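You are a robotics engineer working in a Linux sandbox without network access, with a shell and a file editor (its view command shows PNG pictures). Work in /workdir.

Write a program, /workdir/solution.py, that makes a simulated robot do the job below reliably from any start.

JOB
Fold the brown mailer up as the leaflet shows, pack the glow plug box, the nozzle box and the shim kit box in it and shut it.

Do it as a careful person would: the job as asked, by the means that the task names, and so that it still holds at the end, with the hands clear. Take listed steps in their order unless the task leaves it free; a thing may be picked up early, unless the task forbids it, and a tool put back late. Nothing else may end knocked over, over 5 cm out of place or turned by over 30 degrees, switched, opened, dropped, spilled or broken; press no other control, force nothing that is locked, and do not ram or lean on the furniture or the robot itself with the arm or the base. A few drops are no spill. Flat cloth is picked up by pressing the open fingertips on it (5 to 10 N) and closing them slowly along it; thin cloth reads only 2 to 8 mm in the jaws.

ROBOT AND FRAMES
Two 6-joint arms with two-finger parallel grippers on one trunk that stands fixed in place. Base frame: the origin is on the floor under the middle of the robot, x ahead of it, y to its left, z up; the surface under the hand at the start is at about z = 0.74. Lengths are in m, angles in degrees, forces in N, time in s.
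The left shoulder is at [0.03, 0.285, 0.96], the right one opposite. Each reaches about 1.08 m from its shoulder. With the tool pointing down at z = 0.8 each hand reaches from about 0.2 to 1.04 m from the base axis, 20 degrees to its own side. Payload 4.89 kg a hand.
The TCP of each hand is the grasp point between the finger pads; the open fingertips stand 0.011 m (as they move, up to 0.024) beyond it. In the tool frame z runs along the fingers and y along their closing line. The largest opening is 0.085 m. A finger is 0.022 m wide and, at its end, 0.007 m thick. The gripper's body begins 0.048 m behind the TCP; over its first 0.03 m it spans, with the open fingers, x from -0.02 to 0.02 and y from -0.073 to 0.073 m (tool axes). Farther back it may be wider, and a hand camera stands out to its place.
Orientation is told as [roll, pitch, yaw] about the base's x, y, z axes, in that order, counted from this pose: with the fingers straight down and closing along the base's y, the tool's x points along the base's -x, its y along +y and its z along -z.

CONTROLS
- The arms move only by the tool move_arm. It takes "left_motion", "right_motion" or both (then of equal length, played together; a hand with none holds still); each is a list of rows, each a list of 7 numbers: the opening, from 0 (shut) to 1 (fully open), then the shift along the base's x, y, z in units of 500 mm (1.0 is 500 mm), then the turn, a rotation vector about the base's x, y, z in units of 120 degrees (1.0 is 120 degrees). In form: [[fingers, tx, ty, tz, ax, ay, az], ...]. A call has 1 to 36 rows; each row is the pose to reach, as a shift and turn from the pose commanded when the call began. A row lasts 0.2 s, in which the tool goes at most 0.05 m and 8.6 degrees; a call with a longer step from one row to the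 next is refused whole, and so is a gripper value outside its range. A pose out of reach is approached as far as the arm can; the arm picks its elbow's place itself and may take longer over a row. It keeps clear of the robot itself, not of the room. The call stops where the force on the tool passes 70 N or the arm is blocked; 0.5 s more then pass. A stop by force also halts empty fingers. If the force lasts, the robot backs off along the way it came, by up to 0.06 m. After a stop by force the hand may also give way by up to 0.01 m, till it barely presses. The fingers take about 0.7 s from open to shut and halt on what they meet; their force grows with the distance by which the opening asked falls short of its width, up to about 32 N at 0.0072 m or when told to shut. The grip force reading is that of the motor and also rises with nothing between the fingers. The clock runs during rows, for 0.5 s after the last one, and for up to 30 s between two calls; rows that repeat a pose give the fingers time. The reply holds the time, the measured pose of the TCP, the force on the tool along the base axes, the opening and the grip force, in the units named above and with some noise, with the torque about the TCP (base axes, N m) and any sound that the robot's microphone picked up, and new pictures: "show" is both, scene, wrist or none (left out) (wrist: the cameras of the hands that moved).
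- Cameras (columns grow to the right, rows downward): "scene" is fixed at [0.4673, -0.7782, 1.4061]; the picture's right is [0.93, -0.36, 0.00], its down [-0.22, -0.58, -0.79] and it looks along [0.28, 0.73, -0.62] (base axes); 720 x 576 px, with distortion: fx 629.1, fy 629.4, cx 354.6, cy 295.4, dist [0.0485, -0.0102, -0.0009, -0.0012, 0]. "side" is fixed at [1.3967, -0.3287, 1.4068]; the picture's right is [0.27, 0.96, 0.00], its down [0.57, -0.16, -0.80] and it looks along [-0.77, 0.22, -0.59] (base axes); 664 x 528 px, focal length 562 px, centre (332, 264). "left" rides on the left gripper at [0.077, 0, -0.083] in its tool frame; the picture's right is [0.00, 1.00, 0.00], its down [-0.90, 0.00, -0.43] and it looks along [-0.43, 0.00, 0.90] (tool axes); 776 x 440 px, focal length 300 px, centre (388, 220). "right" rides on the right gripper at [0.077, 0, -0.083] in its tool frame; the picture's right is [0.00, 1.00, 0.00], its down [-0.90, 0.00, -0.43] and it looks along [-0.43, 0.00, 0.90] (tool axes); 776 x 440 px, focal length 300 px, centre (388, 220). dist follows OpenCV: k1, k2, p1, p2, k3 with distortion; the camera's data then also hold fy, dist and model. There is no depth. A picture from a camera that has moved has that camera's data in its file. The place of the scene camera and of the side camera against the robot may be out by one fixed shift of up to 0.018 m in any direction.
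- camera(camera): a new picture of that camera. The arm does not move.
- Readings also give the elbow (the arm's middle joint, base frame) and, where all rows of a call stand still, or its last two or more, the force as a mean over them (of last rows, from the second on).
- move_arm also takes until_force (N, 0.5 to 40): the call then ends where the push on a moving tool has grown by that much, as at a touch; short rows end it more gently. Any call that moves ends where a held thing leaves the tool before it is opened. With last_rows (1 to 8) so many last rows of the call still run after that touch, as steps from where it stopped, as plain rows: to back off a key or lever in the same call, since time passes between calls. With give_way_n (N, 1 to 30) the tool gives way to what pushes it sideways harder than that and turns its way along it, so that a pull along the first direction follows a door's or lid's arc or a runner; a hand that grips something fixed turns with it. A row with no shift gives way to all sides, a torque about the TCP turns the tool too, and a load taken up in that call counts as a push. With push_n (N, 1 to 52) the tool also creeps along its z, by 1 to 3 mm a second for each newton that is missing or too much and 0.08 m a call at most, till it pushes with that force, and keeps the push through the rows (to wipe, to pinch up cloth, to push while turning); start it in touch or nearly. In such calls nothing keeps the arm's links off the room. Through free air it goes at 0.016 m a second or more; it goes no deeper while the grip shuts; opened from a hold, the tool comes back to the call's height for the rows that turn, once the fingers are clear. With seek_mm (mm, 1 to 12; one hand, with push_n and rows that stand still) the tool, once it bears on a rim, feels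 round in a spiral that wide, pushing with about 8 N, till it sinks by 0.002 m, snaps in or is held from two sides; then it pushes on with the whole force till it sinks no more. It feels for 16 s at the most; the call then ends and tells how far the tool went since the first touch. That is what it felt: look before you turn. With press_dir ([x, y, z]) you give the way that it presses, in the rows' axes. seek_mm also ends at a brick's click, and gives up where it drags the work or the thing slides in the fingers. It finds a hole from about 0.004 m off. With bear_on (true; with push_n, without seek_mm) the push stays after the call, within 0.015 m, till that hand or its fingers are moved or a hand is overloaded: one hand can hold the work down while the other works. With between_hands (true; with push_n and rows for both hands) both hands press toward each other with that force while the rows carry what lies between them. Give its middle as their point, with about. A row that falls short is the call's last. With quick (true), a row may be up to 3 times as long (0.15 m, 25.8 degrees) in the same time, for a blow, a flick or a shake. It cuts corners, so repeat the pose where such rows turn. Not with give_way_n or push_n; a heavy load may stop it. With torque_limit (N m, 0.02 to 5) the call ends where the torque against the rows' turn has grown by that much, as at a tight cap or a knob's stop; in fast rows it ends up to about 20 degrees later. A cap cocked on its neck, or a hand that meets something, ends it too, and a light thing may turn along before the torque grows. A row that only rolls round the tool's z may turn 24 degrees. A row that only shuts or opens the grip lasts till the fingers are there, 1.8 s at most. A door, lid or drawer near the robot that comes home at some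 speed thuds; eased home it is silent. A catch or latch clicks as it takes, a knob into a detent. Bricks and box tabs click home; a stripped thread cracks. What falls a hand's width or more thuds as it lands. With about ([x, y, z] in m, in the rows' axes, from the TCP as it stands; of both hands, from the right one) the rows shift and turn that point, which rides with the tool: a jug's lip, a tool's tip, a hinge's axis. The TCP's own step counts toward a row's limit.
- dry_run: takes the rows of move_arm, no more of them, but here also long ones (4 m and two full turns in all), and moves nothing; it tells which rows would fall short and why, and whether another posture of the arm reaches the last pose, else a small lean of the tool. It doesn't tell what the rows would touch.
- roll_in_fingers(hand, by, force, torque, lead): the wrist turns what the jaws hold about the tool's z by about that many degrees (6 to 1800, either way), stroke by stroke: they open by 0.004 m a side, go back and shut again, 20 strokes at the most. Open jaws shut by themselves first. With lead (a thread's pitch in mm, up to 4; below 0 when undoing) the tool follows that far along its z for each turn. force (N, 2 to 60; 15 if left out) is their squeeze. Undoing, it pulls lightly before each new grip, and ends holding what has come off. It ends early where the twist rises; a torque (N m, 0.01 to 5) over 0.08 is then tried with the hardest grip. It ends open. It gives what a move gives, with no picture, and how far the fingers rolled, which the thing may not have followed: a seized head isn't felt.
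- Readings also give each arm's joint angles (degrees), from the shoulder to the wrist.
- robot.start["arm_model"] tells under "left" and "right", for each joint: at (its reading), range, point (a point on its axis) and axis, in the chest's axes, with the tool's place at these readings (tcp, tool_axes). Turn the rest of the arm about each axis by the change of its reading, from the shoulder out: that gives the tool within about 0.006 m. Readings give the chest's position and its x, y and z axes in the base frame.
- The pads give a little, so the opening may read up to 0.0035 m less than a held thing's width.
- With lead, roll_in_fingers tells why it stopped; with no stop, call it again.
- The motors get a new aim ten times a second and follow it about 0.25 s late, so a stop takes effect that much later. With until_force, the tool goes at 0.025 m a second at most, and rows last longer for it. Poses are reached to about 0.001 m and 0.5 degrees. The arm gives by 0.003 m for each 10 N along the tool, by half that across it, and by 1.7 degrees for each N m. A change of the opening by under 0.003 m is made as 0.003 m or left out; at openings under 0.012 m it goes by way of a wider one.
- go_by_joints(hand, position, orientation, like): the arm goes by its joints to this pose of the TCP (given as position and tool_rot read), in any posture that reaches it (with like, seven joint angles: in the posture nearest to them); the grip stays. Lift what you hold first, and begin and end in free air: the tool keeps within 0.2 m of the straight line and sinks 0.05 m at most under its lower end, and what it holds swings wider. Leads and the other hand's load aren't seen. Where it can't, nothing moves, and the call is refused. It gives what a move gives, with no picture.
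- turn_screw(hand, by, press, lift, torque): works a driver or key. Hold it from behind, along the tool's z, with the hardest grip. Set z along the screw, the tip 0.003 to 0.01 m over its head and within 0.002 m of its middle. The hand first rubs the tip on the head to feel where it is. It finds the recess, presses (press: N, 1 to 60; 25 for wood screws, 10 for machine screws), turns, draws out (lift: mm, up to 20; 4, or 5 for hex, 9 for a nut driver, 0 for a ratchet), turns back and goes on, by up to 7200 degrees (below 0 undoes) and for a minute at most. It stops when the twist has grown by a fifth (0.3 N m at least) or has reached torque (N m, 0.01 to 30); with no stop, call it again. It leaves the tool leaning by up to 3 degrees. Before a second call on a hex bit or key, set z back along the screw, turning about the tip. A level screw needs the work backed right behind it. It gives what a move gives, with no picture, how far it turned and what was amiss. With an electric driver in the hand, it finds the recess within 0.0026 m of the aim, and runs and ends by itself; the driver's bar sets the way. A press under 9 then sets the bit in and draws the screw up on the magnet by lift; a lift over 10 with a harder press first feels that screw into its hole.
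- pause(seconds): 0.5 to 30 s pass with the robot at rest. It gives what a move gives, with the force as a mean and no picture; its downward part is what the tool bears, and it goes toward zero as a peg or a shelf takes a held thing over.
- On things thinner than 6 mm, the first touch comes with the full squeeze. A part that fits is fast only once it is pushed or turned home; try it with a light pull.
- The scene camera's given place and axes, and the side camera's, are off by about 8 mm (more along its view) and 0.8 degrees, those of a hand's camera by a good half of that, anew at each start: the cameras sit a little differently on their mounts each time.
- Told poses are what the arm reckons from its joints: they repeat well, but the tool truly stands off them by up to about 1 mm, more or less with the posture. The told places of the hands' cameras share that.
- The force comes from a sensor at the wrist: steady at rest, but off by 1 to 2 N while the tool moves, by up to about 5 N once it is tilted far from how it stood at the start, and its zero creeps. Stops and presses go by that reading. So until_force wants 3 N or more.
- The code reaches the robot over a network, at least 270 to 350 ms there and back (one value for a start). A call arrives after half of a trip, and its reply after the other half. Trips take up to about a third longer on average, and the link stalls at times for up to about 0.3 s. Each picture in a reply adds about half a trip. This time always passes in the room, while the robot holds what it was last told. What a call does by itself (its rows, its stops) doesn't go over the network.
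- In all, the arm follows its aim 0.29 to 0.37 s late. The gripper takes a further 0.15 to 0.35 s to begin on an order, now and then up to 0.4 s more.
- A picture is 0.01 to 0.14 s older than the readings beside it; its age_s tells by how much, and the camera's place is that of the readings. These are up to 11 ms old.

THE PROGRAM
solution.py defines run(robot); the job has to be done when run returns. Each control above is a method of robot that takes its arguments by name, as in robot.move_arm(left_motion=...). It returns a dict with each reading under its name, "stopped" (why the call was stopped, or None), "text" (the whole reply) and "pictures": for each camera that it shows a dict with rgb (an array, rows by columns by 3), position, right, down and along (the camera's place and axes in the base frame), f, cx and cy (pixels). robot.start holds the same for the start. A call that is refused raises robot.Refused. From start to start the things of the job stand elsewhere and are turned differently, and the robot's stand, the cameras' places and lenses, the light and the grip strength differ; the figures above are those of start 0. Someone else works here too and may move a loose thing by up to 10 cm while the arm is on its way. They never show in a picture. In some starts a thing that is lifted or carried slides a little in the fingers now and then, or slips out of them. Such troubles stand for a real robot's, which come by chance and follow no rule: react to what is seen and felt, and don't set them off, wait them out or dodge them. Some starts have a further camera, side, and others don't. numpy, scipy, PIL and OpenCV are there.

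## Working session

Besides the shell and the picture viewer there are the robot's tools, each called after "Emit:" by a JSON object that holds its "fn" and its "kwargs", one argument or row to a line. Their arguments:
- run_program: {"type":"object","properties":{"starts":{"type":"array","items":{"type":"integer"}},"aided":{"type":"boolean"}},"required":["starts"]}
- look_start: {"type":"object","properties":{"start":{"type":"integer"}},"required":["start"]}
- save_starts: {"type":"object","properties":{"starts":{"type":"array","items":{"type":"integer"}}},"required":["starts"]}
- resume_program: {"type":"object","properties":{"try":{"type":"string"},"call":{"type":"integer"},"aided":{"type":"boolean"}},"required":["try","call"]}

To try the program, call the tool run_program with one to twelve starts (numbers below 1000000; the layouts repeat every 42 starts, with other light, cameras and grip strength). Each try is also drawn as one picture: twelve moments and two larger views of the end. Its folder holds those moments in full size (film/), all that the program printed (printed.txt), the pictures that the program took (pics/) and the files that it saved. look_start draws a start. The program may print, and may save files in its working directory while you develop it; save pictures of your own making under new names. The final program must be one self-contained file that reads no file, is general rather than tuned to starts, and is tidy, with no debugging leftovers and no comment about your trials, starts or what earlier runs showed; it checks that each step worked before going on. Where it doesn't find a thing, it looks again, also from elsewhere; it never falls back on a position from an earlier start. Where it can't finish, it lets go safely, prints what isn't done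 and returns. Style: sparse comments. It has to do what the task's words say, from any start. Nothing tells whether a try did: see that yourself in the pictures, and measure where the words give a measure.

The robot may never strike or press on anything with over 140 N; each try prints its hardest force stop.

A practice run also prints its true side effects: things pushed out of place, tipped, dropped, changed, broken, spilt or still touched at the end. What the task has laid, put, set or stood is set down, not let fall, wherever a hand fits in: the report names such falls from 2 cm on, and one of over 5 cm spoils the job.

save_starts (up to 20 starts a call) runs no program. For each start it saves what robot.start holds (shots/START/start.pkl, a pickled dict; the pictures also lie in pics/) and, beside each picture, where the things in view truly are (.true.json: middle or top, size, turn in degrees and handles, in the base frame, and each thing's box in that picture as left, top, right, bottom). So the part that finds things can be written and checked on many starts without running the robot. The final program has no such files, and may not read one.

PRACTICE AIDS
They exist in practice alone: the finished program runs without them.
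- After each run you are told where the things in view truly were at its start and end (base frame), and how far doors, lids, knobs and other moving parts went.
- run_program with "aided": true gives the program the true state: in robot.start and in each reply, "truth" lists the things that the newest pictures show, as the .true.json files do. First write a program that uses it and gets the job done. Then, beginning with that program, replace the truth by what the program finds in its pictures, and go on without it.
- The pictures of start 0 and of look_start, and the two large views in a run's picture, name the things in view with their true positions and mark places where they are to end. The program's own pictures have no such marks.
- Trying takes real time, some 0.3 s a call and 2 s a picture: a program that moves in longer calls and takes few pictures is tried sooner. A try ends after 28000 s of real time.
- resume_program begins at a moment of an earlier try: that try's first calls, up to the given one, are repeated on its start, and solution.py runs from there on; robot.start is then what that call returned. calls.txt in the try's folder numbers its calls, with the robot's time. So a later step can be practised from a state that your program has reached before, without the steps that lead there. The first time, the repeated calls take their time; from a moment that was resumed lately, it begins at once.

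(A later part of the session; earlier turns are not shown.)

```bash
cd /workdir && ls && cat b.sh l.sh && wc -l src/*.py && cat src/motion.py
```

```text
__pycache__
all_truth.json
b.sh
cams.pkl
chk.py
data.py
fake.py
l.sh
lib0.py
m.py
old
pics
runs
shots
solution.py
src
start0
t1.py
t2.py
t3.py
t4.py
trace.pkl
v1.py
v2.py
v3.py
v4.py
v5.py
v6.py
vt.py
#!/bin/bash
cd /workdir; files=""; for f in "$@"; do files="$files src/$f.py"; done; cat $files > solution.py; python3 -m py_compile solution.py; date
#!/bin/bash
cd /workdir; d=$(ls -d runs/* | tail -${1:-1} | head -1); date; echo $d; cat $d/log.txt | cut -c1-${2:-260}
   96 src/dbg.py
  333 src/eyes.py
  354 src/fold.py
  104 src/job.py
   90 src/model.py
  149 src/motion.py
   90 src/plan.py
   10 src/r1.py
   47 src/r2.py
   10 src/res.py
 1283 total
import re
from functools import lru_cache

import cv2
import numpy as np
from scipy.spatial import ConvexHull
from scipy.spatial.transform import Rotation as Rot

DOWN = np.diag([-1.0, 1.0, -1.0])
HANDS = ('left', 'right')
OTHER = {'left': 'right', 'right': 'left'}
TIP = 0.024


class Trouble(Exception):
    pass


def unit(v):
    v = np.asarray(v, float)
    return v / np.linalg.norm(v)


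def rotvec(v):
    return cv2.Rodrigues(np.asarray(v, float))[0]


def turn(axis, degrees):
    return rotvec(unit(axis) * np.radians(degrees))


def rpy(roll=0.0, pitch=0.0, yaw=0.0):
    return Rot.from_euler('xyz', [roll, pitch, yaw], degrees=True).as_matrix() @ DOWN


def angles_of(R):
    return Rot.from_matrix(R @ DOWN).as_euler('xyz', degrees=True)


class Pose:
    """Place of the shut fingertips, the tool's axes and the opening (0 to 1)."""

    def __init__(self, tip, R, grip=0.0):
        self.tip, self.R, self.grip = np.array(tip, float), np.array(R, float), float(grip)

    @property
    def tcp(self):
        return self.tip - TIP * self.R[:, 2]

    def but(self, tip=None, R=None, grip=None, shift=(0, 0, 0), z=None):
        p = (self.tip if tip is None else np.array(tip, float)) + shift
        if z is not None:
            p[2] = z
        return Pose(p, self.R if R is None else R, self.grip if grip is None else grip)

    def toward(self, other, s):
        w = Rot.from_matrix(other.R @ self.R.T).as_rotvec()
        return Pose(self.tip + s * (other.tip - self.tip), rotvec(s * w) @ self.R,
                    self.grip + s * (other.grip - self.grip))

    def row_to(self, other):
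        return [float(np.clip(other.grip, 0, 1)), *((other.tcp - self.tcp) / 0.5).tolist(),
                *(Rot.from_matrix(other.R @ self.R.T).as_rotvec(degrees=True) / 120).tolist()]

    def rows_to(self, other, step, spin):
        d = max(np.linalg.norm(other.tcp - self.tcp), np.linalg.norm(other.tip - self.tip))
        a = np.degrees(Rot.from_matrix(other.R @ self.R.T).magnitude())
        return max(1, int(np.ceil(max(d / step, a / spin) - 1e-6)))


class Arms:
    def __init__(self, robot):
        self.robot = robot
        self.last = robot.start
        self.aim = {}
        self.clicks = 0
        for h in HANDS:
            self.aim[h] = self.measured(h)
            if self.aim[h].grip < 0.03:
                self.aim[h].grip = 0.0

    def measured(self, hand):
        R = rpy(*self.last[hand + '_tool_rot'])
        grip = np.clip(self.last[hand + '_width'] / 0.085, 0, 1)
        return Pose(np.array(self.last[hand + '_position']) + TIP * R[:, 2], R, grip)

    def force(self, hand):
        return np.array(self.last[hand + '_contact_force'], float)

    def resync(self, hand, press_dir=None):
        """After a stop or a push the aim is where the tool stands plus what the arm gives under its load."""
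        m, f = self.measured(hand), self.force(hand)
        z = m.R[:, 2]
        give = 0.00015 * (f + (f @ z) * z)
        if press_dir is not None and abs(press_dir[2]) > 0.9:
            give = -0.0005 * f[2] * np.array(press_dir)
        self.aim[hand] = m.but(shift=-give, grip=self.aim[hand].grip)

    def move(self, left=None, right=None, step=0.04, spin=8.0, hold=0, carrying=False, **options):
        """Each hand gets a pose or a list of them; the lists are played in step. Tells whether a touch ended the move."""
        ways = {h: (w if isinstance(w, list) else [w]) for h, w in zip(HANDS, (left, right)) if w is not None}
        rows, at = [], {h: self.aim[h] for h in ways}
        for i in range(max(len(w) for w in ways.values())):
            to = {h: w[min(i, len(w) - 1)] for h, w in ways.items()}
            n = max(at[h].rows_to(to[h], step, spin) for h in ways)
            rows += [{h: at[h].toward(to[h], (k + 1) / n) for h in ways} for k in range(n)]
            at = to
        rows += [at] * hold
        while rows:
            played, rows = rows[:36], rows[36:]
            stop = self.play(played, options if not rows else {**options, 'show': 'none'})
            if stop and 'left the tool' in stop and not carrying:
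                # Card that snaps away between the fingers ends the call, too.
                row = re.search(r'row (\d+)', stop)
                rows = played[min(int(row[1]) if row else 36, len(played) - 1):] + rows
                return self.move(**{h: [r[h] for r in rows] for h in ways}, step=step, spin=spin, **options)
            if stop and 'until_force' in options and 'limit' not in stop:
                return True
            if stop:
                raise Trouble(stop)
        return False

    def play(self, rows, options):
        motion = {h + '_motion': [self.aim[h].row_to(r[h]) for r in rows] for h in rows[0]}
        self.last = self.robot.move_arm(**motion, **options)
        self.clicks += str(self.last.get('heard', '')).count('click')
        stop = self.last['stopped']
        for h, pose in rows[-1].items():
            self.aim[h] = pose
            short = np.linalg.norm(self.measured(h).tip - pose.tip) > 0.02 + 0.001 * np.linalg.norm(self.force(h))
            if short and not stop and 'push_n' not in options:
                stop = f'the {h} hand fell short of its aim'
        if stop or 'push_n' in options:
            for h in rows[0]:
                self.resync(h, options.get('press_dir'))
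        if stop or self.last.get('heard'):  # DBG
            rep(self, '   EVENT %s' % stop, list(rows[0]))  # DBG
        return stop

    def settle(self, *hands):
        """In free air: takes out what the tool stands off its aim."""
        for _ in range(2):
            goals = {h: self.aim[h] for h in hands if self.measured(h).rows_to(self.aim[h], 0.0012, 0.8) > 1}
            if not goals:
                break
            for h in goals:
                log('   settle', h, (self.measured(h).tip - goals[h].tip) * 1000)  # DBG
                self.aim[h] = self.measured(h).but(grip=goals[h].grip)
            self.move(**goals, hold=1)
```

```bash
cd /workdir && cat src/model.py src/plan.py
```

```text
# The mailer's own frame, in mm: u to the right, v from the front wall to the lid, z up from the table.
CARD = 2.8
SIDES = {'left': -1, 'right': 1}


def mirrored(half):
    return half + [(-u, v) for u, v in half[::-1]]


def make_panels():
    """name: (parent, a point on the crease, the way from the crease to the free edge, outline when flat)"""
    panels = {
        'floor': (None, (0, 0), (1, 0), mirrored([(98.3, -56.5), (98.3, 56.5)])),
        'front': ('floor', (0, -56.5), (0, -1), mirrored([(4, -119.5), (9, -123), (11, -129.5), (95, -129.5), (95, -56.5)])),
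        'back': ('floor', (0, 56.5), (0, 1), mirrored([(95, 56.5), (95, 129.6)])),
        'lid': ('back', (0, 129.6), (0, 1), mirrored([(87.6, 129.6), (87.6, 239.2)])),
        'flap': ('lid', (0, 239.2), (0, 1), mirrored([(83, 239.2), (83, 286), (81, 294), (77, 300), (71, 304), (63, 305.5)])),
    }
    ear = [(95, 59.5), (145, 59.5), (148, 62.5), (148, 111.5), (124, 124.5), (95, 127.3)]
    wing = [(87.6, 131.5), (100, 134), (115, 141), (130, 153), (142, 167), (151, 179), (151, 210), (87.6, 232)]
    for side, s in SIDES.items():
        for name, parent, crease, outline in (
                ('front ear', 'front', 95, [(u, -v) for u, v in ear]),
                ('back ear', 'back', 95, ear),
                ('wing', 'lid', 87.4, wing),
                ('outer', 'floor', 98.3, [(98.3, -56.5), (110, -57.8), (171.3, -57.8), (171.3, 57.8), (110, 57.8), (98.3, 56.5)]),
                ('top', side + ' outer', 171.3, [(171.3, -54), (178.1, -54), (178.1, 54), (171.3, 54)]),
                ('inner', side + ' top', 178.1, [(178.1, -54), (250, -51), (250, 51), (178.1, 54)])):
            panels[side + ' ' + name] = (parent, (s * crease, 0), (s, 0), [(s * u, v) for u, v in outline])
    return panels


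PANELS = make_panels()
UP = np.array([0.0, 0.0, 1.0])


def panel_frame(name, angles):
    """Turn Q and shift t that take a point of the flat panel to its folded place."""
    parent, crease, way, _ = PANELS[name]
    if parent is None:
        return np.eye(3), np.zeros(3)
    Qp, tp = panel_frame(parent, angles)
    Q = turn(np.cross([*way, 0], UP), angles.get(name, 0.0))
    c = np.array([*crease, CARD / 2])
    return Qp @ Q, Qp @ (c - Q @ c) + tp


def on_panel(name, angles, u, v, z=CARD / 2):
    Q, t = panel_frame(name, angles)
    return Q @ [u, v, z] + t


def tool(spin=0.0, lean=(0.0, 0.0)):
    """Tool axes in the mailer's frame: spun about the vertical, then its top leant toward (u, v) by so many degrees."""
    R = rpy(0, 0, 90 + spin)
    return rotvec(np.radians(np.cross(UP, [*lean, 0]))) @ R


FINGERS = np.array([(x * a, y * b, -h) for a in (-1, 0, 1) for b in (-1, 0, 1) for x, y, hs in
                    ((11, 5.5, np.arange(0, 38)), (7.5, 12.5, np.arange(7, 42))) for h in hs])


def shortening(width):
    """How far the fingertips draw back as the jaws open to this width."""
    return np.interp(width, [26, 51, 68, 85], [0, 3.2, 6.3, 11.5])


def behind(name, angles, u, v, R, gap=0.0):
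    """Place of the shut fingertips under (u, v) of a panel when the fingers just touch its outside."""
    Q, t = panel_frame(name, angles)
    points = FINGERS @ R.T @ Q + [u, v, 0]
    outline = np.array(PANELS[name][3])
    under = np.all((points[:, :2] >= outline.min(0)) & (points[:, :2] <= outline.max(0)), axis=1)
    return Q @ [u, v, -points[under, 2].max() - gap] + t


class Place:
    def __init__(self, x, y, yaw, z=0.74):
        self.o, self.yaw, self.R = np.array([x, y, z], float), float(yaw), turn(UP, yaw)

    def at(self, p):
        return self.o + np.asarray(p, float) @ self.R.T / 1000

    def local(self, p):
        return (np.asarray(p) - self.o) @ self.R * 1000

    def pose(self, p, R, grip=0.0):
        return Pose(self.at(p), self.R @ R, grip)


HOME = Place(0.625, 0.12, -90)
HUB = (0, 55, 0)
GOODS = {'nozzle box': (85, 48, 17), 'shim kit box': (75, 50, 16), 'glow plug box': (125, 46, 16)}
COLOURS = {'nozzle box': 'blue', 'shim kit box': 'white', 'glow plug box': 'yellow'}


def wrap(a, period=360):
    return (a + period / 2) % period - period / 2


def rectangle(u0, u1, v0, v1):
    return [(u0, v0, 0), (u1, v0, 0), (u1, v1, 0), (u0, v1, 0)]


def footprint(name, place, room=0):
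    L, W, _ = GOODS[name]
    return place.at(rectangle(-L / 2, L / 2, -W / 2 - room, W / 2 + room))


def drag_way(place, turning=1.0, moving=1.0):
    """Places on the blank's way home: sideways, away from the leaflet, then ahead, then round."""
    def about(hub, yaw):
        return Place(*(hub - Place(0, 0, yaw).at(HUB))[:2], yaw)

    start = place.at(HUB)
    goal, by = start + moving * (HOME.at(HUB) - start), turning * wrap(HOME.yaw - place.yaw)
    corner = np.array([min(start[0], goal[0]), goal[1], goal[2]])
    way = [about(p, place.yaw) for a, b in ((start, corner), (corner, goal))
           for p in np.linspace(a, b, 2 + int(np.linalg.norm(b - a) / 0.012))[1:]]
    return [place] + way + [about(goal, place.yaw + a) for a in np.linspace(0, by, 2 + int(abs(by) / 3))[1:]]


def viewpoint(place, target, heading, tilt, distance):
    """The pose in which the hand's camera has the target in clear view, looking toward the heading (0 is along v)."""
    Q = turn(UP, heading)
    R = Q @ tool(0, (0, 13 - tilt))
    eye = target - distance * Q @ turn([1, 0, 0], tilt) @ -UP
    return place.pose(eye + R @ [-77, 0, 107], R, 1.0)


class Table:
    """A plan view in which places are marked as taken."""
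    CELL, CORNER = 0.004, np.array([0.0, -1.0])

    def __init__(self):
        self.free = np.ones((500, 400), np.uint8)

    def cells(self, points):
        return np.round((np.asarray(points)[..., :2] - self.CORNER) / self.CELL).astype(np.int32)

    def take(self, outline):
        cv2.fillPoly(self.free, [self.cells(outline)], 0)

    def take_blank(self, place):
        for *_, outline in PANELS.values():
            self.take(place.at([(u, v, 0) for u, v in outline]))

    def room(self, outlines):
        """The gap between each outline and what is taken."""
        gaps = cv2.distanceTransform(self.free, cv2.DIST_L2, 5) * self.CELL
        a = np.asarray(outlines)
        b, s = np.roll(a, 1, axis=-2), np.linspace(0, 1, 10)[:, None, None, None]
        c = self.cells(a + s * (b - a))
        return gaps[c[..., 1].clip(0, 499), c[..., 0].clip(0, 399)].min(axis=(0, 2))


def needed_ground(place):
    table = Table()
    for p in drag_way(place):
        table.take_blank(p)
    for zone in ((-335, 335, -65, 35), (-225, 225, -200, 170), (-290, 0, 235, 320)):
        table.take(HOME.at(rectangle(*zone)))
    return table


def parking_place(name, place, goods):
    table = needed_ground(place)
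    table.take([(0.80, -0.07), (1.3, -0.07), (1.3, -0.8), (0.80, -0.8)])
    for other, p in goods.items():
        if other != name:
            table.take(footprint(other, p, 25))
    left = goods[name].o[1] > 0
    spots = [Place(x, y, yaw) for x in np.arange(0.57, 0.905, 0.01) for yaw in (0, 90)
             for y in (np.arange(0.2, 0.445, 0.01) if left else np.arange(-0.40, -0.15, 0.01))]
    room = np.minimum(table.room([footprint(name, p) for p in spots]), table.room([footprint(name, p, 20) for p in spots]) + 0.012)
    far = np.array([np.linalg.norm(p.o - goods[name].o) for p in spots])
    best = np.argmax(np.minimum(room, 0.028) - 0.02 * far)
    return spots[best], room[best]
```

```bash
cd /workdir && cat src/fold.py
```

```text
class Folder:
    def __init__(self, arms, place):
        self.arms, self.place, self.angles = arms, place, {}

    def go(self, **options):
        return self.arms.move(**options)

    def at(self, p, R, grip=0.0):
        return self.place.pose(p, R, grip)

    def way(self, d):
        return self.place.R @ np.asarray(d, float)

    def note(self, tag, hands=HANDS, cams=('scene',)):  # DBG
        return peek(self.arms, tag, self.place, hands, cams)  # DBG

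    def pictures(self, ways):
        self.go(**ways, hold=2, show='wrist')
        return [snapshot(self.arms, h) for h in ways]

    def see(self, tag, views):
        truth_see(self, tag, views)

    def look(self, tag, hands):
        self.see(tag, self.pictures({h: viewpoint(self.place, (0, 20, 60), 53 * SIDES[h], 43, 370) for h in hands}))

    def lift(self, hand, z=0.87):
        self.go(**{hand: self.arms.aim[hand].but(z=z)})

    def hold_front(self, hand, *where):
        self.stand_by(hand)
        grip = self.pinch(hand, *where)
        self.press(hand, 15)
        return grip

    def hold_rim(self):
        pose = self.at((93, -47, 83), tool(0, (30, 0)))
        self.fly('right', [pose.but(shift=(0, -0.02, 0.03))])
        self.go(right=pose, step=0.008)
        self.press('right', 22)

    def over(self, hand, pose, z):
        """The way to a pose by the height z."""
        now = self.arms.aim[hand]
        return [now.but(z=max(z, now.tip[2])), pose.but(z=max(z, pose.tip[2])), pose]

    def press(self, hand, force, pull=0.22):
        self.go(**{hand: [self.arms.aim[hand]] * 8}, push_n=force, bear_on=True, press_dir=[-pull, 0, -1])

    def hold_down(self, hand, p, R, force, pull=0.22):
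        pose = self.at((*p, 8), R)
        self.fly(hand, self.over(hand, pose.but(shift=(0, 0, 0.02)), 0.86))
        self.go(**{hand: pose}, step=0.008)
        self.press(hand, force, pull)

    def pry_front(self):
        A = self.arms
        start = self.at((35, -144, -1), tool())
        self.fly('right', self.over('right', start.but(shift=(0, 0, 0.015)), 0.78))
        self.go(right=start, step=0.005)
        self.go(right=[A.aim['right']] * 8, push_n=14, press_dir=self.way([0, 1, -0.1]).tolist())
        rep(A, 'preload', frame=self.place)  # DBG
        start = A.aim['right']
        arc = np.radians(np.arange(2, 47, 2))
        self.go(right=[start.but(shift=self.way([0, 0.069 * (1 - np.cos(a)), 0.071 * np.sin(a)])) for a in arc], hold=1)
        rep(A, 'pried', frame=self.place)  # DBG
        return np.linalg.norm(A.force('right')) > 2.5

    def fold_front(self):
        A = self.arms
        self.go(right=self.at((35, -145, 120), tool()))
        self.hold_down('left', (-25, 28), tool(0, (-12, 15)), 40, 0.4)
        for attempt in range(6):
            held = self.pry_front()
            self.go(right=A.aim['right'].but(shift=self.way([0, -0.04, 0.004])))
            if held:
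                break

        def push(a):
            R = tool(0, (np.interp(a, [20, 90], [0, 12]), -np.interp(a, [20, 90, 135], [42, 15, 10])))
            return self.at(behind('front', {'front': a}, 45, -56.5 - np.interp(a, [20, 50, 100, 135], [66, 56, 56, 60]), R), R)

        under = self.at((45, -128, 9), tool(0, (0, -42)))
        self.fly('right', under.but(shift=self.way([0, -0.035, 0.016])))
        self.go(right=[under.but(shift=self.way([0, -0.025, 0])), under], step=0.01)
        self.go(right=[push(a) for a in np.arange(28, 144, 5)], step=0.01)
        self.crease('right', push, 155)
        self.go(right=[push(a) for a in np.arange(140, 60, -10)], step=0.02)

    def crease(self, hand, push, angle):
        """Presses on till the fingers truly stand at the angle, though the arm gives."""
        goal = push(angle).tip
        along = unit(push(angle + 1).tip - goal)
        pose = push(angle)
        for _ in range(5):
            self.go(**{hand: pose}, step=0.004, hold=2)
            rep(self.arms, 'crease', [hand], frame=self.place)  # DBG
            short = (goal - self.arms.measured(hand).tip) @ along
            if short < 0.001 or np.linalg.norm(self.arms.force(hand)) > 42:
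                break
            pose = pose.but(shift=min(1.3 * short, 0.005) * along)
        self.note('creased', cams=())  # DBG

    def pinch(self, hand, u=42, lean=0, z=37):
        s = SIDES[hand]
        pose = self.at((u * s, -56.5, z), tool(90 * s, (lean * s, 0)), 0.55)
        self.fly(hand, self.over(hand, pose.but(shift=self.way([0, -0.006, 0.05])), 0.86))
        self.go(**{hand: pose.but(shift=self.way([0, -0.006, 0]))}, step=0.02)
        self.go(**{hand: [pose.but(grip=0.3), pose.but(grip=0.15), pose.but(grip=0)]}, hold=3)
        return self.arms.aim[hand]

    def let_go(self, hand):
        pose = self.arms.aim[hand].but(grip=0.5)
        self.go(**{hand: [pose] * 4 + [pose.but(shift=-0.06 * pose.R[:, 2])]}, step=0.02)

    def turned(self, pose, point, axis, degrees):
        Q, c = turn(self.way(axis), degrees), self.place.at(point)
        return Pose(c + Q @ (pose.tip - c), Q @ pose.R, pose.grip)

    def fold_back(self):
        A = self.arms

        def push(a):
            R = tool(90, (-np.interp(a, [0, 60], [60, 50]), np.interp(a, [0, 90], [0, 10])))
            return self.at(behind('flap', {'back': a}, -66, 276, R), R)

        under = self.at((-68, 276, 13), tool(90, (-62, 0)))
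        outside = under.but(shift=self.way([-0.05, 0, 0.01]))
        self.fly('left', self.over('left', outside.but(shift=(0, 0, 0.02)), 0.88))
        self.go(left=outside, step=0.01)
        grip = self.pinch('right')
        self.go(right=self.turned(grip, (253, 0, 0), (0, 1, 0), 10), step=0.008)
        self.go(left=under, step=0.015)
        self.go(right=grip, step=0.008)
        self.let_go('right')
        self.hold_down('right', (30, -12), tool(0, (10, -15)), 25)
        self.go(left=[push(a) for a in range(15, 96, 5)], step=0.02)
        self.go(left=[push(a) for a in range(90, 34, -5)], step=0.02)
        self.hold_down('right', (172, 20), tool(90, (28, 0)), 30)

        def press(a, r=58):
            R = tool(90, (-np.interp(r, [58, 200], [22, 45]), np.interp(a, [120, 150], [15, 5])))
            return self.at(behind('back' if r < 70 else 'lid' if r < 175 else 'flap', {'back': a}, -np.interp(r, [58, 200], [35, 62]), 56.5 + r, R), R)

        self.go(left=[push(a) for a in range(40, 121, 5)], step=0.02)
        self.go(left=[press(122, r) for r in (200, 165, 130, 95, 58)], step=0.015)
        self.go(left=[press(a) for a in (127, 133, 139, 145)], step=0.01)
        self.crease('left', press, 155)
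        self.go(left=[press(a) for a in (140, 130, 122)], step=0.01)
        self.go(left=[press(122, r) for r in (95, 130, 165, 200)], step=0.02)
        self.go(left=[push(a) for a in range(120, 64, -5)], step=0.02)

    def swing_in(self, name, v, lean, swings, most):
        """Bends an ear or a wing far in with a finger from the side, so that it springs back to square."""
        side = name.split()[0]
        s, k = SIDES[side], np.sign(v)

        def push(a):
            R = turn(UP, s * k * np.interp(a, [-40, 0, 60, 160], swings)) @ tool(0, (lean * s, 0))
            return self.at(behind(name, {'front': 90, 'back': 87, name: a}, s * 134, v, R), R)

        first = -42 if 'front' in name else -30
        start = push(first)
        clear = start.but(shift=self.way([s * 0.06, 0, 0.03]))
        self.fly(side, [self.at((s * 215, 0, 110), tool(0, (35 * s, 0))), clear])
        self.go(**{side: start})
        self.go(**{side: [push(a) for a in [*range(first + 10, most - 4, 10), most]]}, step=0.01, hold=4)
        self.note(name + ' bent', [side])  # DBG
        self.go(**{side: [push(a) for a in range(150, 69, -10)]}, step=0.015)
        self.go(**{side: self.arms.aim[side].but(shift=self.way([s * 0.07, 0, 0.04]))})

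    def fold_ears(self, side):
        self.swing_in(side + ' back ear', 74.5, 54, [42, 25, 0, -30], 168)
        self.swing_in(side + ' front ear', -74.5, 45, [55, 28, 0, -5], 163)

    def fold_wing(self, side):
        self.swing_in(side + ' wing', 180, 45, [30, 22, 0, -35], 168)

    def right_back(self, hand):
        s = SIDES[hand]

        def push(a):
            R = tool(0, (12 * s, 0))
            return self.at(behind('flap', {'back': a}, 45 * s, 282, R), R)

        start = push(66)
        self.go(**{hand: self.over(hand, start, 1.03)})
        self.go(**{hand: [push(a) for a in (75, 85, 92, 98)]}, step=0.015, hold=1)
        self.go(**{hand: [push(80), push(80).but(z=1.03)]})

    def raise_side(self, side, grip, pivot):
        s, holder = SIDES[side], OTHER[side]

        def push(a, top=0.0, w=0.0, lean=40.0, r=240):
            R = tool(0, (s * lean, -8))
            tip = behind(side + ' inner', {side + ' outer': a, side + ' top': top}, s * r, -12, R)
            return self.at(tip + s * w / 2 * R[:, 1] * np.sign(R[0, 1]) + shortening(w) * R[:, 2], R, w / 85)

        under = self.at((s * 234, -15, 8), tool(0, (s * 40, -8)))
        outside = under.but(shift=self.way([s * 0.04, 0, 0.006]))
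        self.fly(side, [outside.but(shift=(0, 0, 0.04))])
        self.go(**{side: outside}, step=0.02)
        self.go(**{holder: self.turned(grip, (-s * pivot, 0, 0), (0, 1, 0), -s * np.degrees(46 / (253 + pivot)))}, step=0.008)
        self.go(**{side: under}, step=0.01)
        self.go(**{holder: grip}, step=0.008)
        self.press(holder, 15)
        self.go(**{side: [push(a, 0, 0, np.interp(a, [50, 90], [40, 25])) for a in range(15, 96, 5)]}, step=0.015)
        self.note('outer', cams=())  # DBG
        self.go(**{side: [push(90, t, 64 * t / 90, 25 * (1 - t / 90), np.interp(t, [0, 90], [240, 224])) for t in range(15, 91, 15)]}, step=0.01)

    def roll_side(self, side):
        s = SIDES[side]
        R = tool(0, (0, -8))

        def jaws(w, z, outer=101):
            return self.at(np.array([s * (outer - w / 2), -12, z]) + shortening(w) * R[:, 2], R, w / 85)

        def straddle(a):
            u, _, z = on_panel(side + ' inner', {side + ' outer': 90, side + ' top': 90, side + ' inner': a}, s * 224, 0, 0)
            outer = np.interp(a, [15, 40], [110, 101])
            return jaws(outer - s * u, z, outer)

        self.go(**{side: [straddle(a) for a in (5, 10, 20, 30, 40, 50, 60)] + [jaws(31, 30), jaws(30, 16)]}, step=0.005, hold=1)
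        self.go(**{side: [jaws(w, 16, 100) for w in (26, 26, 22, 22, 18, 18, 14, 14, 10, 10)]}, hold=1)
        self.go(**{side: jaws(10, 16, 100).but(grip=0)}, hold=3)
        self.go(**{side: [jaws(10, 16, 100).but(grip=0.35)] * 4 + [self.at((s * 95, -18, 92), R, 0.35)]}, step=0.02)
        self.note('open')  # DBG
        self.fly(side, [self.at((s * 94.5, 0, 90), tool())], hold=3)
        self.go(**{side: self.at((s * 94.5, 0, 80), tool())}, step=0.005)
        self.press(side, 28)
        self.note('seated')  # DBG
        self.go(**{side: self.at((s * 110, -20, 120), tool())})

    def fly(self, hand, way, **options):
        self.go(**{hand: way}, **options)
        self.arms.settle(hand)

    def stand_by(self, hand):
        self.go(**{hand: self.over(hand, self.at((230 * SIDES[hand], -70, 150), tool()), 0.87)})

    def drag(self, way):
        Q = turn(UP, -90 - wrap(way[-1].yaw - way[0].yaw) / 2 - way[0].yaw)

        def fingers(p, hand, z):
            return p.pose(HUB + Q @ [120 * SIDES[hand], 0, z], Q @ tool(0, (8 * SIDES[hand], 0)))

        self.go(**{h: fingers(way[0], h, 90) for h in HANDS})
        self.go(**{h: fingers(way[0], h, 20) for h in HANDS}, step=0.025)
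        self.go(**{h: [fingers(way[0], h, z) for z in (8, -4)] for h in HANDS}, step=0.006, hold=1)
        try:
            self.go(**{h: [fingers(p, h, -4) for p in way] for h in HANDS}, hold=1)
        except Trouble as trouble:
            print('Dragging:', trouble)
            self.note('drag stop')  # DBG
        self.go(**{h: [self.arms.aim[h].but(z=z) for z in (0.75, 0.8)] for h in HANDS})

    def grasp(self, name, hand, R, like):
        W = GOODS[name][1]
        for _ in range(4):
            where = self.goods[name]
            pose = where.pose((0, 0, 2), self.hold_for(where, R, like), (W + 24) / 85)
            self.see('over ' + name, self.pictures({hand: self.over(hand, pose.but(z=0.81), 0.85)}))
            if np.linalg.norm(self.goods[name].o - where.o) < 0.015:
                break
        where = self.goods[name]
        R = self.hold_for(where, R, pose.R)
        pose = where.pose((0, 0, 2), R, (W + 24) / 85)
        self.fly(hand, pose.but(z=0.78))
        self.go(**{hand: pose}, step=0.015)
        self.go(**{hand: [pose.but(grip=(W + 4) / 85)] * 3 + [pose.but(grip=(W - 4) / 85)] * 4})
        self.note(name + ' grip %.0f' % self.arms.last[hand + '_finger_force'], [hand], ())  # DBG
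        self.go(**{hand: self.arms.aim[hand].but(z=0.775)}, step=0.015, carrying=True)
        return R

    def set_down(self, hand, pose, z):
        pose = pose.but(grip=self.arms.aim[hand].grip)
        self.go(**{hand: pose.but(shift=(0, 0, 0.01))}, step=0.02)
        self.go(**{hand: pose}, step=0.004, hold=1)
        self.note('down', [hand], ())  # DBG
        loose = pose.but(grip=pose.grip + 13 / 85)
        self.go(**{hand: [loose] * 4 + [loose.but(z=z)]}, step=0.02)

    def hold_for(self, where, R, like):
        """The tool's axes R in a box's frame, or those turned by half a turn, whichever come nearer to like."""
        return max((R, turn(UP, 180) @ R), key=lambda R: np.trace(where.R @ R @ like.T))

    def park(self, name, spot):
        hand = 'left' if self.goods[name].o[1] > 0 else 'right'
        R = self.grasp(name, hand, tool(-90), rpy())
        held = self.arms.aim[hand]
        goal = spot.pose((0, 0, 2), self.hold_for(spot, R, (rpy() + held.R) / 2), held.grip)
        self.go(**{hand: goal.but(z=0.775)}, step=0.03, carrying=True)
        self.set_down(hand, goal, 0.83)
        self.goods[name] = spot

    def pack(self, name, level):
        hand = 'left' if self.goods[name].o[1] > 0 else 'right'
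        long_box = GOODS[name][0] > 100
        inside = tool(90 * SIDES[hand]) if long_box else tool(0, (0, -8))
        self.grasp(name, hand, inside if long_box else turn(UP, -90) @ inside, rpy() + self.place.R @ inside)
        grip = self.arms.aim[hand].grip
        goal = self.at((0, -10 if long_box else 4, level + 2), inside, grip)
        s = SIDES[hand]
        way = [self.at(p, inside, grip) for p in ((s * 245, -30, 45), (s * 190, -30, 100), (s * 40, -30, 100))]
        self.go(**{hand: way + [goal.but(z=0.84)]}, step=0.03, carrying=True, hold=2, show='wrist')
        self.see('held ' + name, [snapshot(self.arms, hand)])
        self.set_down(hand, goal, 0.85)
        self.go(**{hand: self.at((s * 30, -40, 115), inside, grip + 0.15)})

    def crease_flap(self):
        def hold(f, grip=0.0, out=0):
            lid = -np.interp(f, [0, 100], [0, 22])
            R = tool(-90, (0, -(f + lid - 2)))
            return self.at(on_panel('flap', {'back': 88, 'lid': lid, 'flap': f}, 0, 277 + out), R, grip)

        self.fly('left', self.over('left', hold(0, 0.6, 45), 1.02))
        self.go(left=[hold(0, 0.6), hold(0, 0.3), hold(0, 0.15), hold(0)], step=0.02, hold=3)
        self.go(left=[hold(f) for f in range(5, 106, 5)], hold=2)
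        self.note('flap bent')  # DBG
        self.go(left=[hold(f) for f in range(100, 59, -10)] + [hold(60, 0.6)] * 4 + [hold(60, 0.6, 50)], step=0.02)

    def shut(self):
        def between(rear, front):
            line, w = unit(rear - front), np.linalg.norm(rear - front)
            R = tool(-90, (0, -np.degrees(np.arctan2(line[2], line[1]))))
            return self.at((rear + front) / 2 + shortening(w) * R[:, 2], R, w / 85)

        def on_lid(lid, v):
            return on_panel('lid', {'back': 89, 'lid': lid}, 0, v, 0)

        def on_flap(lid, flap, v):
            return on_panel('flap', {'back': 89, 'lid': lid, 'flap': flap}, 0, v, 0)

        def jaws(lid, flap):
            return between(on_lid(lid, np.interp(flap, [55, 114], [222, 201])), on_flap(lid, flap, np.interp(flap, [55, 114], [280, 284])))

        front = on_flap(-3, 36, 277)
        start = between(front + [0, 48, -27], front)
        self.fly('left', self.over('left', start.but(shift=-0.04 * start.R[:, 2]), 1.0))
        self.go(left=start, step=0.01)
        self.go(left=[between(on_lid(-6, 218), on_flap(-6, 76, 282)), jaws(0, 86)], step=0.005, hold=2)
        self.go(left=[jaws(np.interp(f, [86, 114], [0, 25]), f) for f in (92, 98, 104, 109, 114)], step=0.005, hold=2)
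        self.go(left=[jaws(a, 114) for a in range(30, 51, 5)], step=0.008)
        self.go(left=[between(on_lid(a, 201), on_flap(a, 114, v)) for a, v in ((54, 284), (58, 283), (62, 280), (66, 275))], step=0.005)
        self.note('66')  # DBG
        self.go(left=[between(on_lid(a, 201), np.array([0, v, z])) for a, v, z in ((70, -54, 85), (75, -60, 85), (79, -65, 83))], step=0.005)
        self.note('79')  # DBG
        self.go(right=self.arms.aim['right'].but(shift=self.way([0.03, -0.01, 0.035])))
        self.go(left=[between(on_lid(a, 201), np.array([0, v, z])) for a, v, z in ((84, -68, 80), (90, -69, 77))], step=0.005, hold=1)
        self.press('left', 15)
        self.note('pressed', cams=())  # DBG
        self.go(left=self.arms.aim['left'].but(shift=(0, 0, 0.07)), step=0.01)
```

```bash
cd /workdir && cat src/job.py src/dbg.py
```

```text
class Job(Folder):
    def __init__(self, robot):
        super().__init__(Arms(robot), None)
        self.goods = {}

    def survey(self):
        base = Place(0.68, 0, -90)
        views = self.pictures({h: self.over(h, viewpoint(base, (230 * SIDES[h], 20, 0), 0, 8, 490), 0.85) for h in HANDS})
        self.see('survey', views)

    def clear_ground(self):
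        for name, where in self.goods.items():
            if needed_ground(self.place).room([footprint(name, where)])[0] < 0.012:
                self.park(name, parking_place(name, self.place, self.goods)[0])

    def bring_home(self):
        for _ in range(9):
            self.survey()
            self.clear_ground()
            far, by = np.linalg.norm(self.place.o - HOME.o), abs(wrap(self.place.yaw - HOME.yaw))
            if far < 0.012 and by < 2.5:
                return
            first = by > 30 and np.linalg.norm(self.place.at(HUB) - HOME.at(HUB)) > 0.04
            self.drag(drag_way(self.place, 0 if first else min(1.1, 92 / max(by, 1)), 1.06))
        raise Trouble('the blank does not come into reach')

    def calibrate(self):
        views = []
        for hand, s in SIDES.items():
            self.stand_by(OTHER[hand])
            for target, heading, tilt, distance in (((0, 50, 0), 60, 28, 400), ((0, 50, 0), -65, 8, 340), ((110 * s, -50, 0), 0, 13, 230)):
                views += self.pictures({hand: viewpoint(self.place, target, heading * s, tilt, distance)})
        self.see('calibrate', views)

    def fold_tray(self):
        self.fold_front()
        self.lift('left')
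        self.look('front', HANDS)
        self.fold_back()
        self.go(left=self.at((-230, 150, 200), tool(0, (-30, 0))))
        self.stand_by('left')
        self.lift('right')
        self.look('back', HANDS)
        for side in HANDS:
            self.stand_by(side)
            grip = self.hold_front(OTHER[side], 64, 8)
            self.fold_ears(side)
            self.look(side + ' ears', [side])
            if side == 'left':
                self.stand_by('left')
                self.let_go('right')
        self.right_back('right')
        self.look('upright', ['right'])
        self.go(right=self.at((270, 20, 260), tool(0, (30, -8))))
        self.raise_side('right', grip, 253)
        self.roll_side('right')
        self.look('right side', ['right'])
        self.stand_by('right')
        self.let_go('left')
        self.stand_by('left')
        grip = self.pinch('right', 64, 8)
        self.raise_side('left', grip, 100)
        self.roll_side('left')
        self.let_go('right')
        self.look('left side', HANDS)

    def fill(self):
        level = CARD
        for name in GOODS:
            for hand in HANDS:
                self.stand_by(hand)
            self.pack(name, level)
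            level += GOODS[name][2]
            self.look('packed ' + name, HANDS)

    def close(self):
        for side in HANDS:
            self.stand_by(side)
            self.hold_front(OTHER[side], 42, 0, 55)
            self.fold_wing(side)
            self.stand_by(side)
            self.let_go(OTHER[side])
        self.look('wings', HANDS)
        self.stand_by('left')
        self.stand_by('right')
        self.hold_rim()
        self.crease_flap()
        self.look('flap', ['left'])
        self.shut()
        self.look('shut', HANDS)


def run(robot):
    job = Job(robot)
    try:
        job.bring_home()
        job.calibrate()
        job.fold_tray()
        job.fill()
        job.close()
    except Trouble as trouble:
        log('TROUBLE', trouble)


np.set_printoptions(precision=1, suppress=True, linewidth=200)
SHORT = {'front wall': 'F', 'back wall': 'B', 'lid': 'lid', 'tuck flap': 'flap'}
for _s in ('left', 'right'):
    for _k, _v in {'front ear': 'fe', 'back ear': 'be', 'outer wall': 'out', 'wall top': 'top', 'inner wall': 'in', 'lid wing': 'wing'}.items():
        SHORT[_s + ' ' + _k] = _s[0].upper() + _v


def log(*a):
    with open('log.txt', 'a') as f:
        print(*a, file=f)


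def truth_of(r):
    return {t['name']: t for t in r.get('truth', []) or []}


def tr(r):
    T = truth_of(r)
    s = ' '.join('%s=%.0f' % (v, T['brown mailer ' + k]['now']) for k, v in SHORT.items() if 'brown mailer ' + k in T and abs(T['brown mailer ' + k]['now']) > 0.5)
    if 'brown mailer' in T:
        m = T['brown mailer']
        s += ' | M %s %.0f t%s' % (m['centre'], m['yaw'], m['tilt'])
    return s


def rep(A, tag, hands=HANDS, frame=None):
    r = A.last
    s = '%s t=%.0f' % (tag, r['t'])
    for h in hands:
        p = A.measured(h).tip
        f = A.force(h)
        if frame is not None:
            p = frame.local(p); f = frame.R.T @ f
        else:
            p = p * 1000
        s += ' %s%s F%s w%.1f' % (h[0].upper(), p, f, r[h + '_width'] * 1000)
    if r['stopped']:
        s += ' STOP:' + str(r['stopped'])[11:70]
    extra = [l for l in r['text'].split('\n') if not l.startswith(('t:', 'left_', 'right_', 'chest', 'stopped', 'left joints', 'right joints')) and l.strip()]
    if extra:
        s += ' ' + ' / '.join(extra)[:200]
    if r.get('pictures'):
        s += ' || ' + tr(r)
    log(s)


def true_frame(r, z=0.74):
    T = truth_of(r)
    m = T['brown mailer']
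    yaw = m['yaw']
    est = []
    for a, b in (('left inner wall', 'right inner wall'), ('left outer wall', 'right outer wall'), ('left front ear', 'right front ear'), ('left back ear', 'right back ear')):
        if 'brown mailer ' + a in T and 'brown mailer ' + b in T and 'inner' not in a:
            d = np.array(T['brown mailer ' + b]['pivot']) - T['brown mailer ' + a]['pivot']
            est.append(np.degrees(np.arctan2(d[1], d[0])))
    if est:
        yaw += np.clip(np.mean([(e - yaw + 180) % 360 - 180 for e in est]), -0.5, 0.5)
    return Place(m['centre'][0], m['centre'][1], yaw, z)


def peek(A, tag, M, hands=HANDS, cams=('scene',)):
    rep(A, tag, hands, frame=M)
    T = {}
    for c in cams:
        try:
            T.update(truth_of(A.robot.camera(camera=c)))
        except Exception:
            pass
    log('     ||', tr({'truth': list(T.values())}))
    return T


def snapshot(A, hand):
    return {'hand': hand, 'picture': A.last['pictures'].get(hand), 'truth': A.last.get('truth'), 't': A.last['t'],
            'hands': {h: (A.measured(h).tip.tolist(), A.measured(h).R.tolist(), A.measured(h).grip) for h in HANDS}}


def truth_see(F, tag, views):
    import json
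    T = {}
    for v in views:
        T.update(truth_of(v))
    with open('looks.jsonl', 'a') as f:
        f.write(json.dumps({'tag': tag, 'truth': T, 'views': [{'hand': v['hand'], 'hands': v['hands'], 't': v['t'], 'position': None if v['picture'] is None else np.array(v['picture']['position']).tolist()} for v in views]}) + '\n')
    r = {'truth': list(T.values())}
    if 'brown mailer' in T:
        F.place = true_frame(r)
    for k in GOODS:
        if k in T:
            p = Place(*T[k]['centre'][:2], T[k]['yaw'])
            if k in F.goods and np.linalg.norm(p.o - F.goods[k].o) > 0.006:
                log('   MOVED', k, F.goods[k].o * 1000, T[k]['centre'], T[k]['yaw'], T[k].get('tilt'))
            F.goods[k] = p
    log('SEE %s t=%.0f ||' % (tag, views[-1]['t']), tr(r))
```

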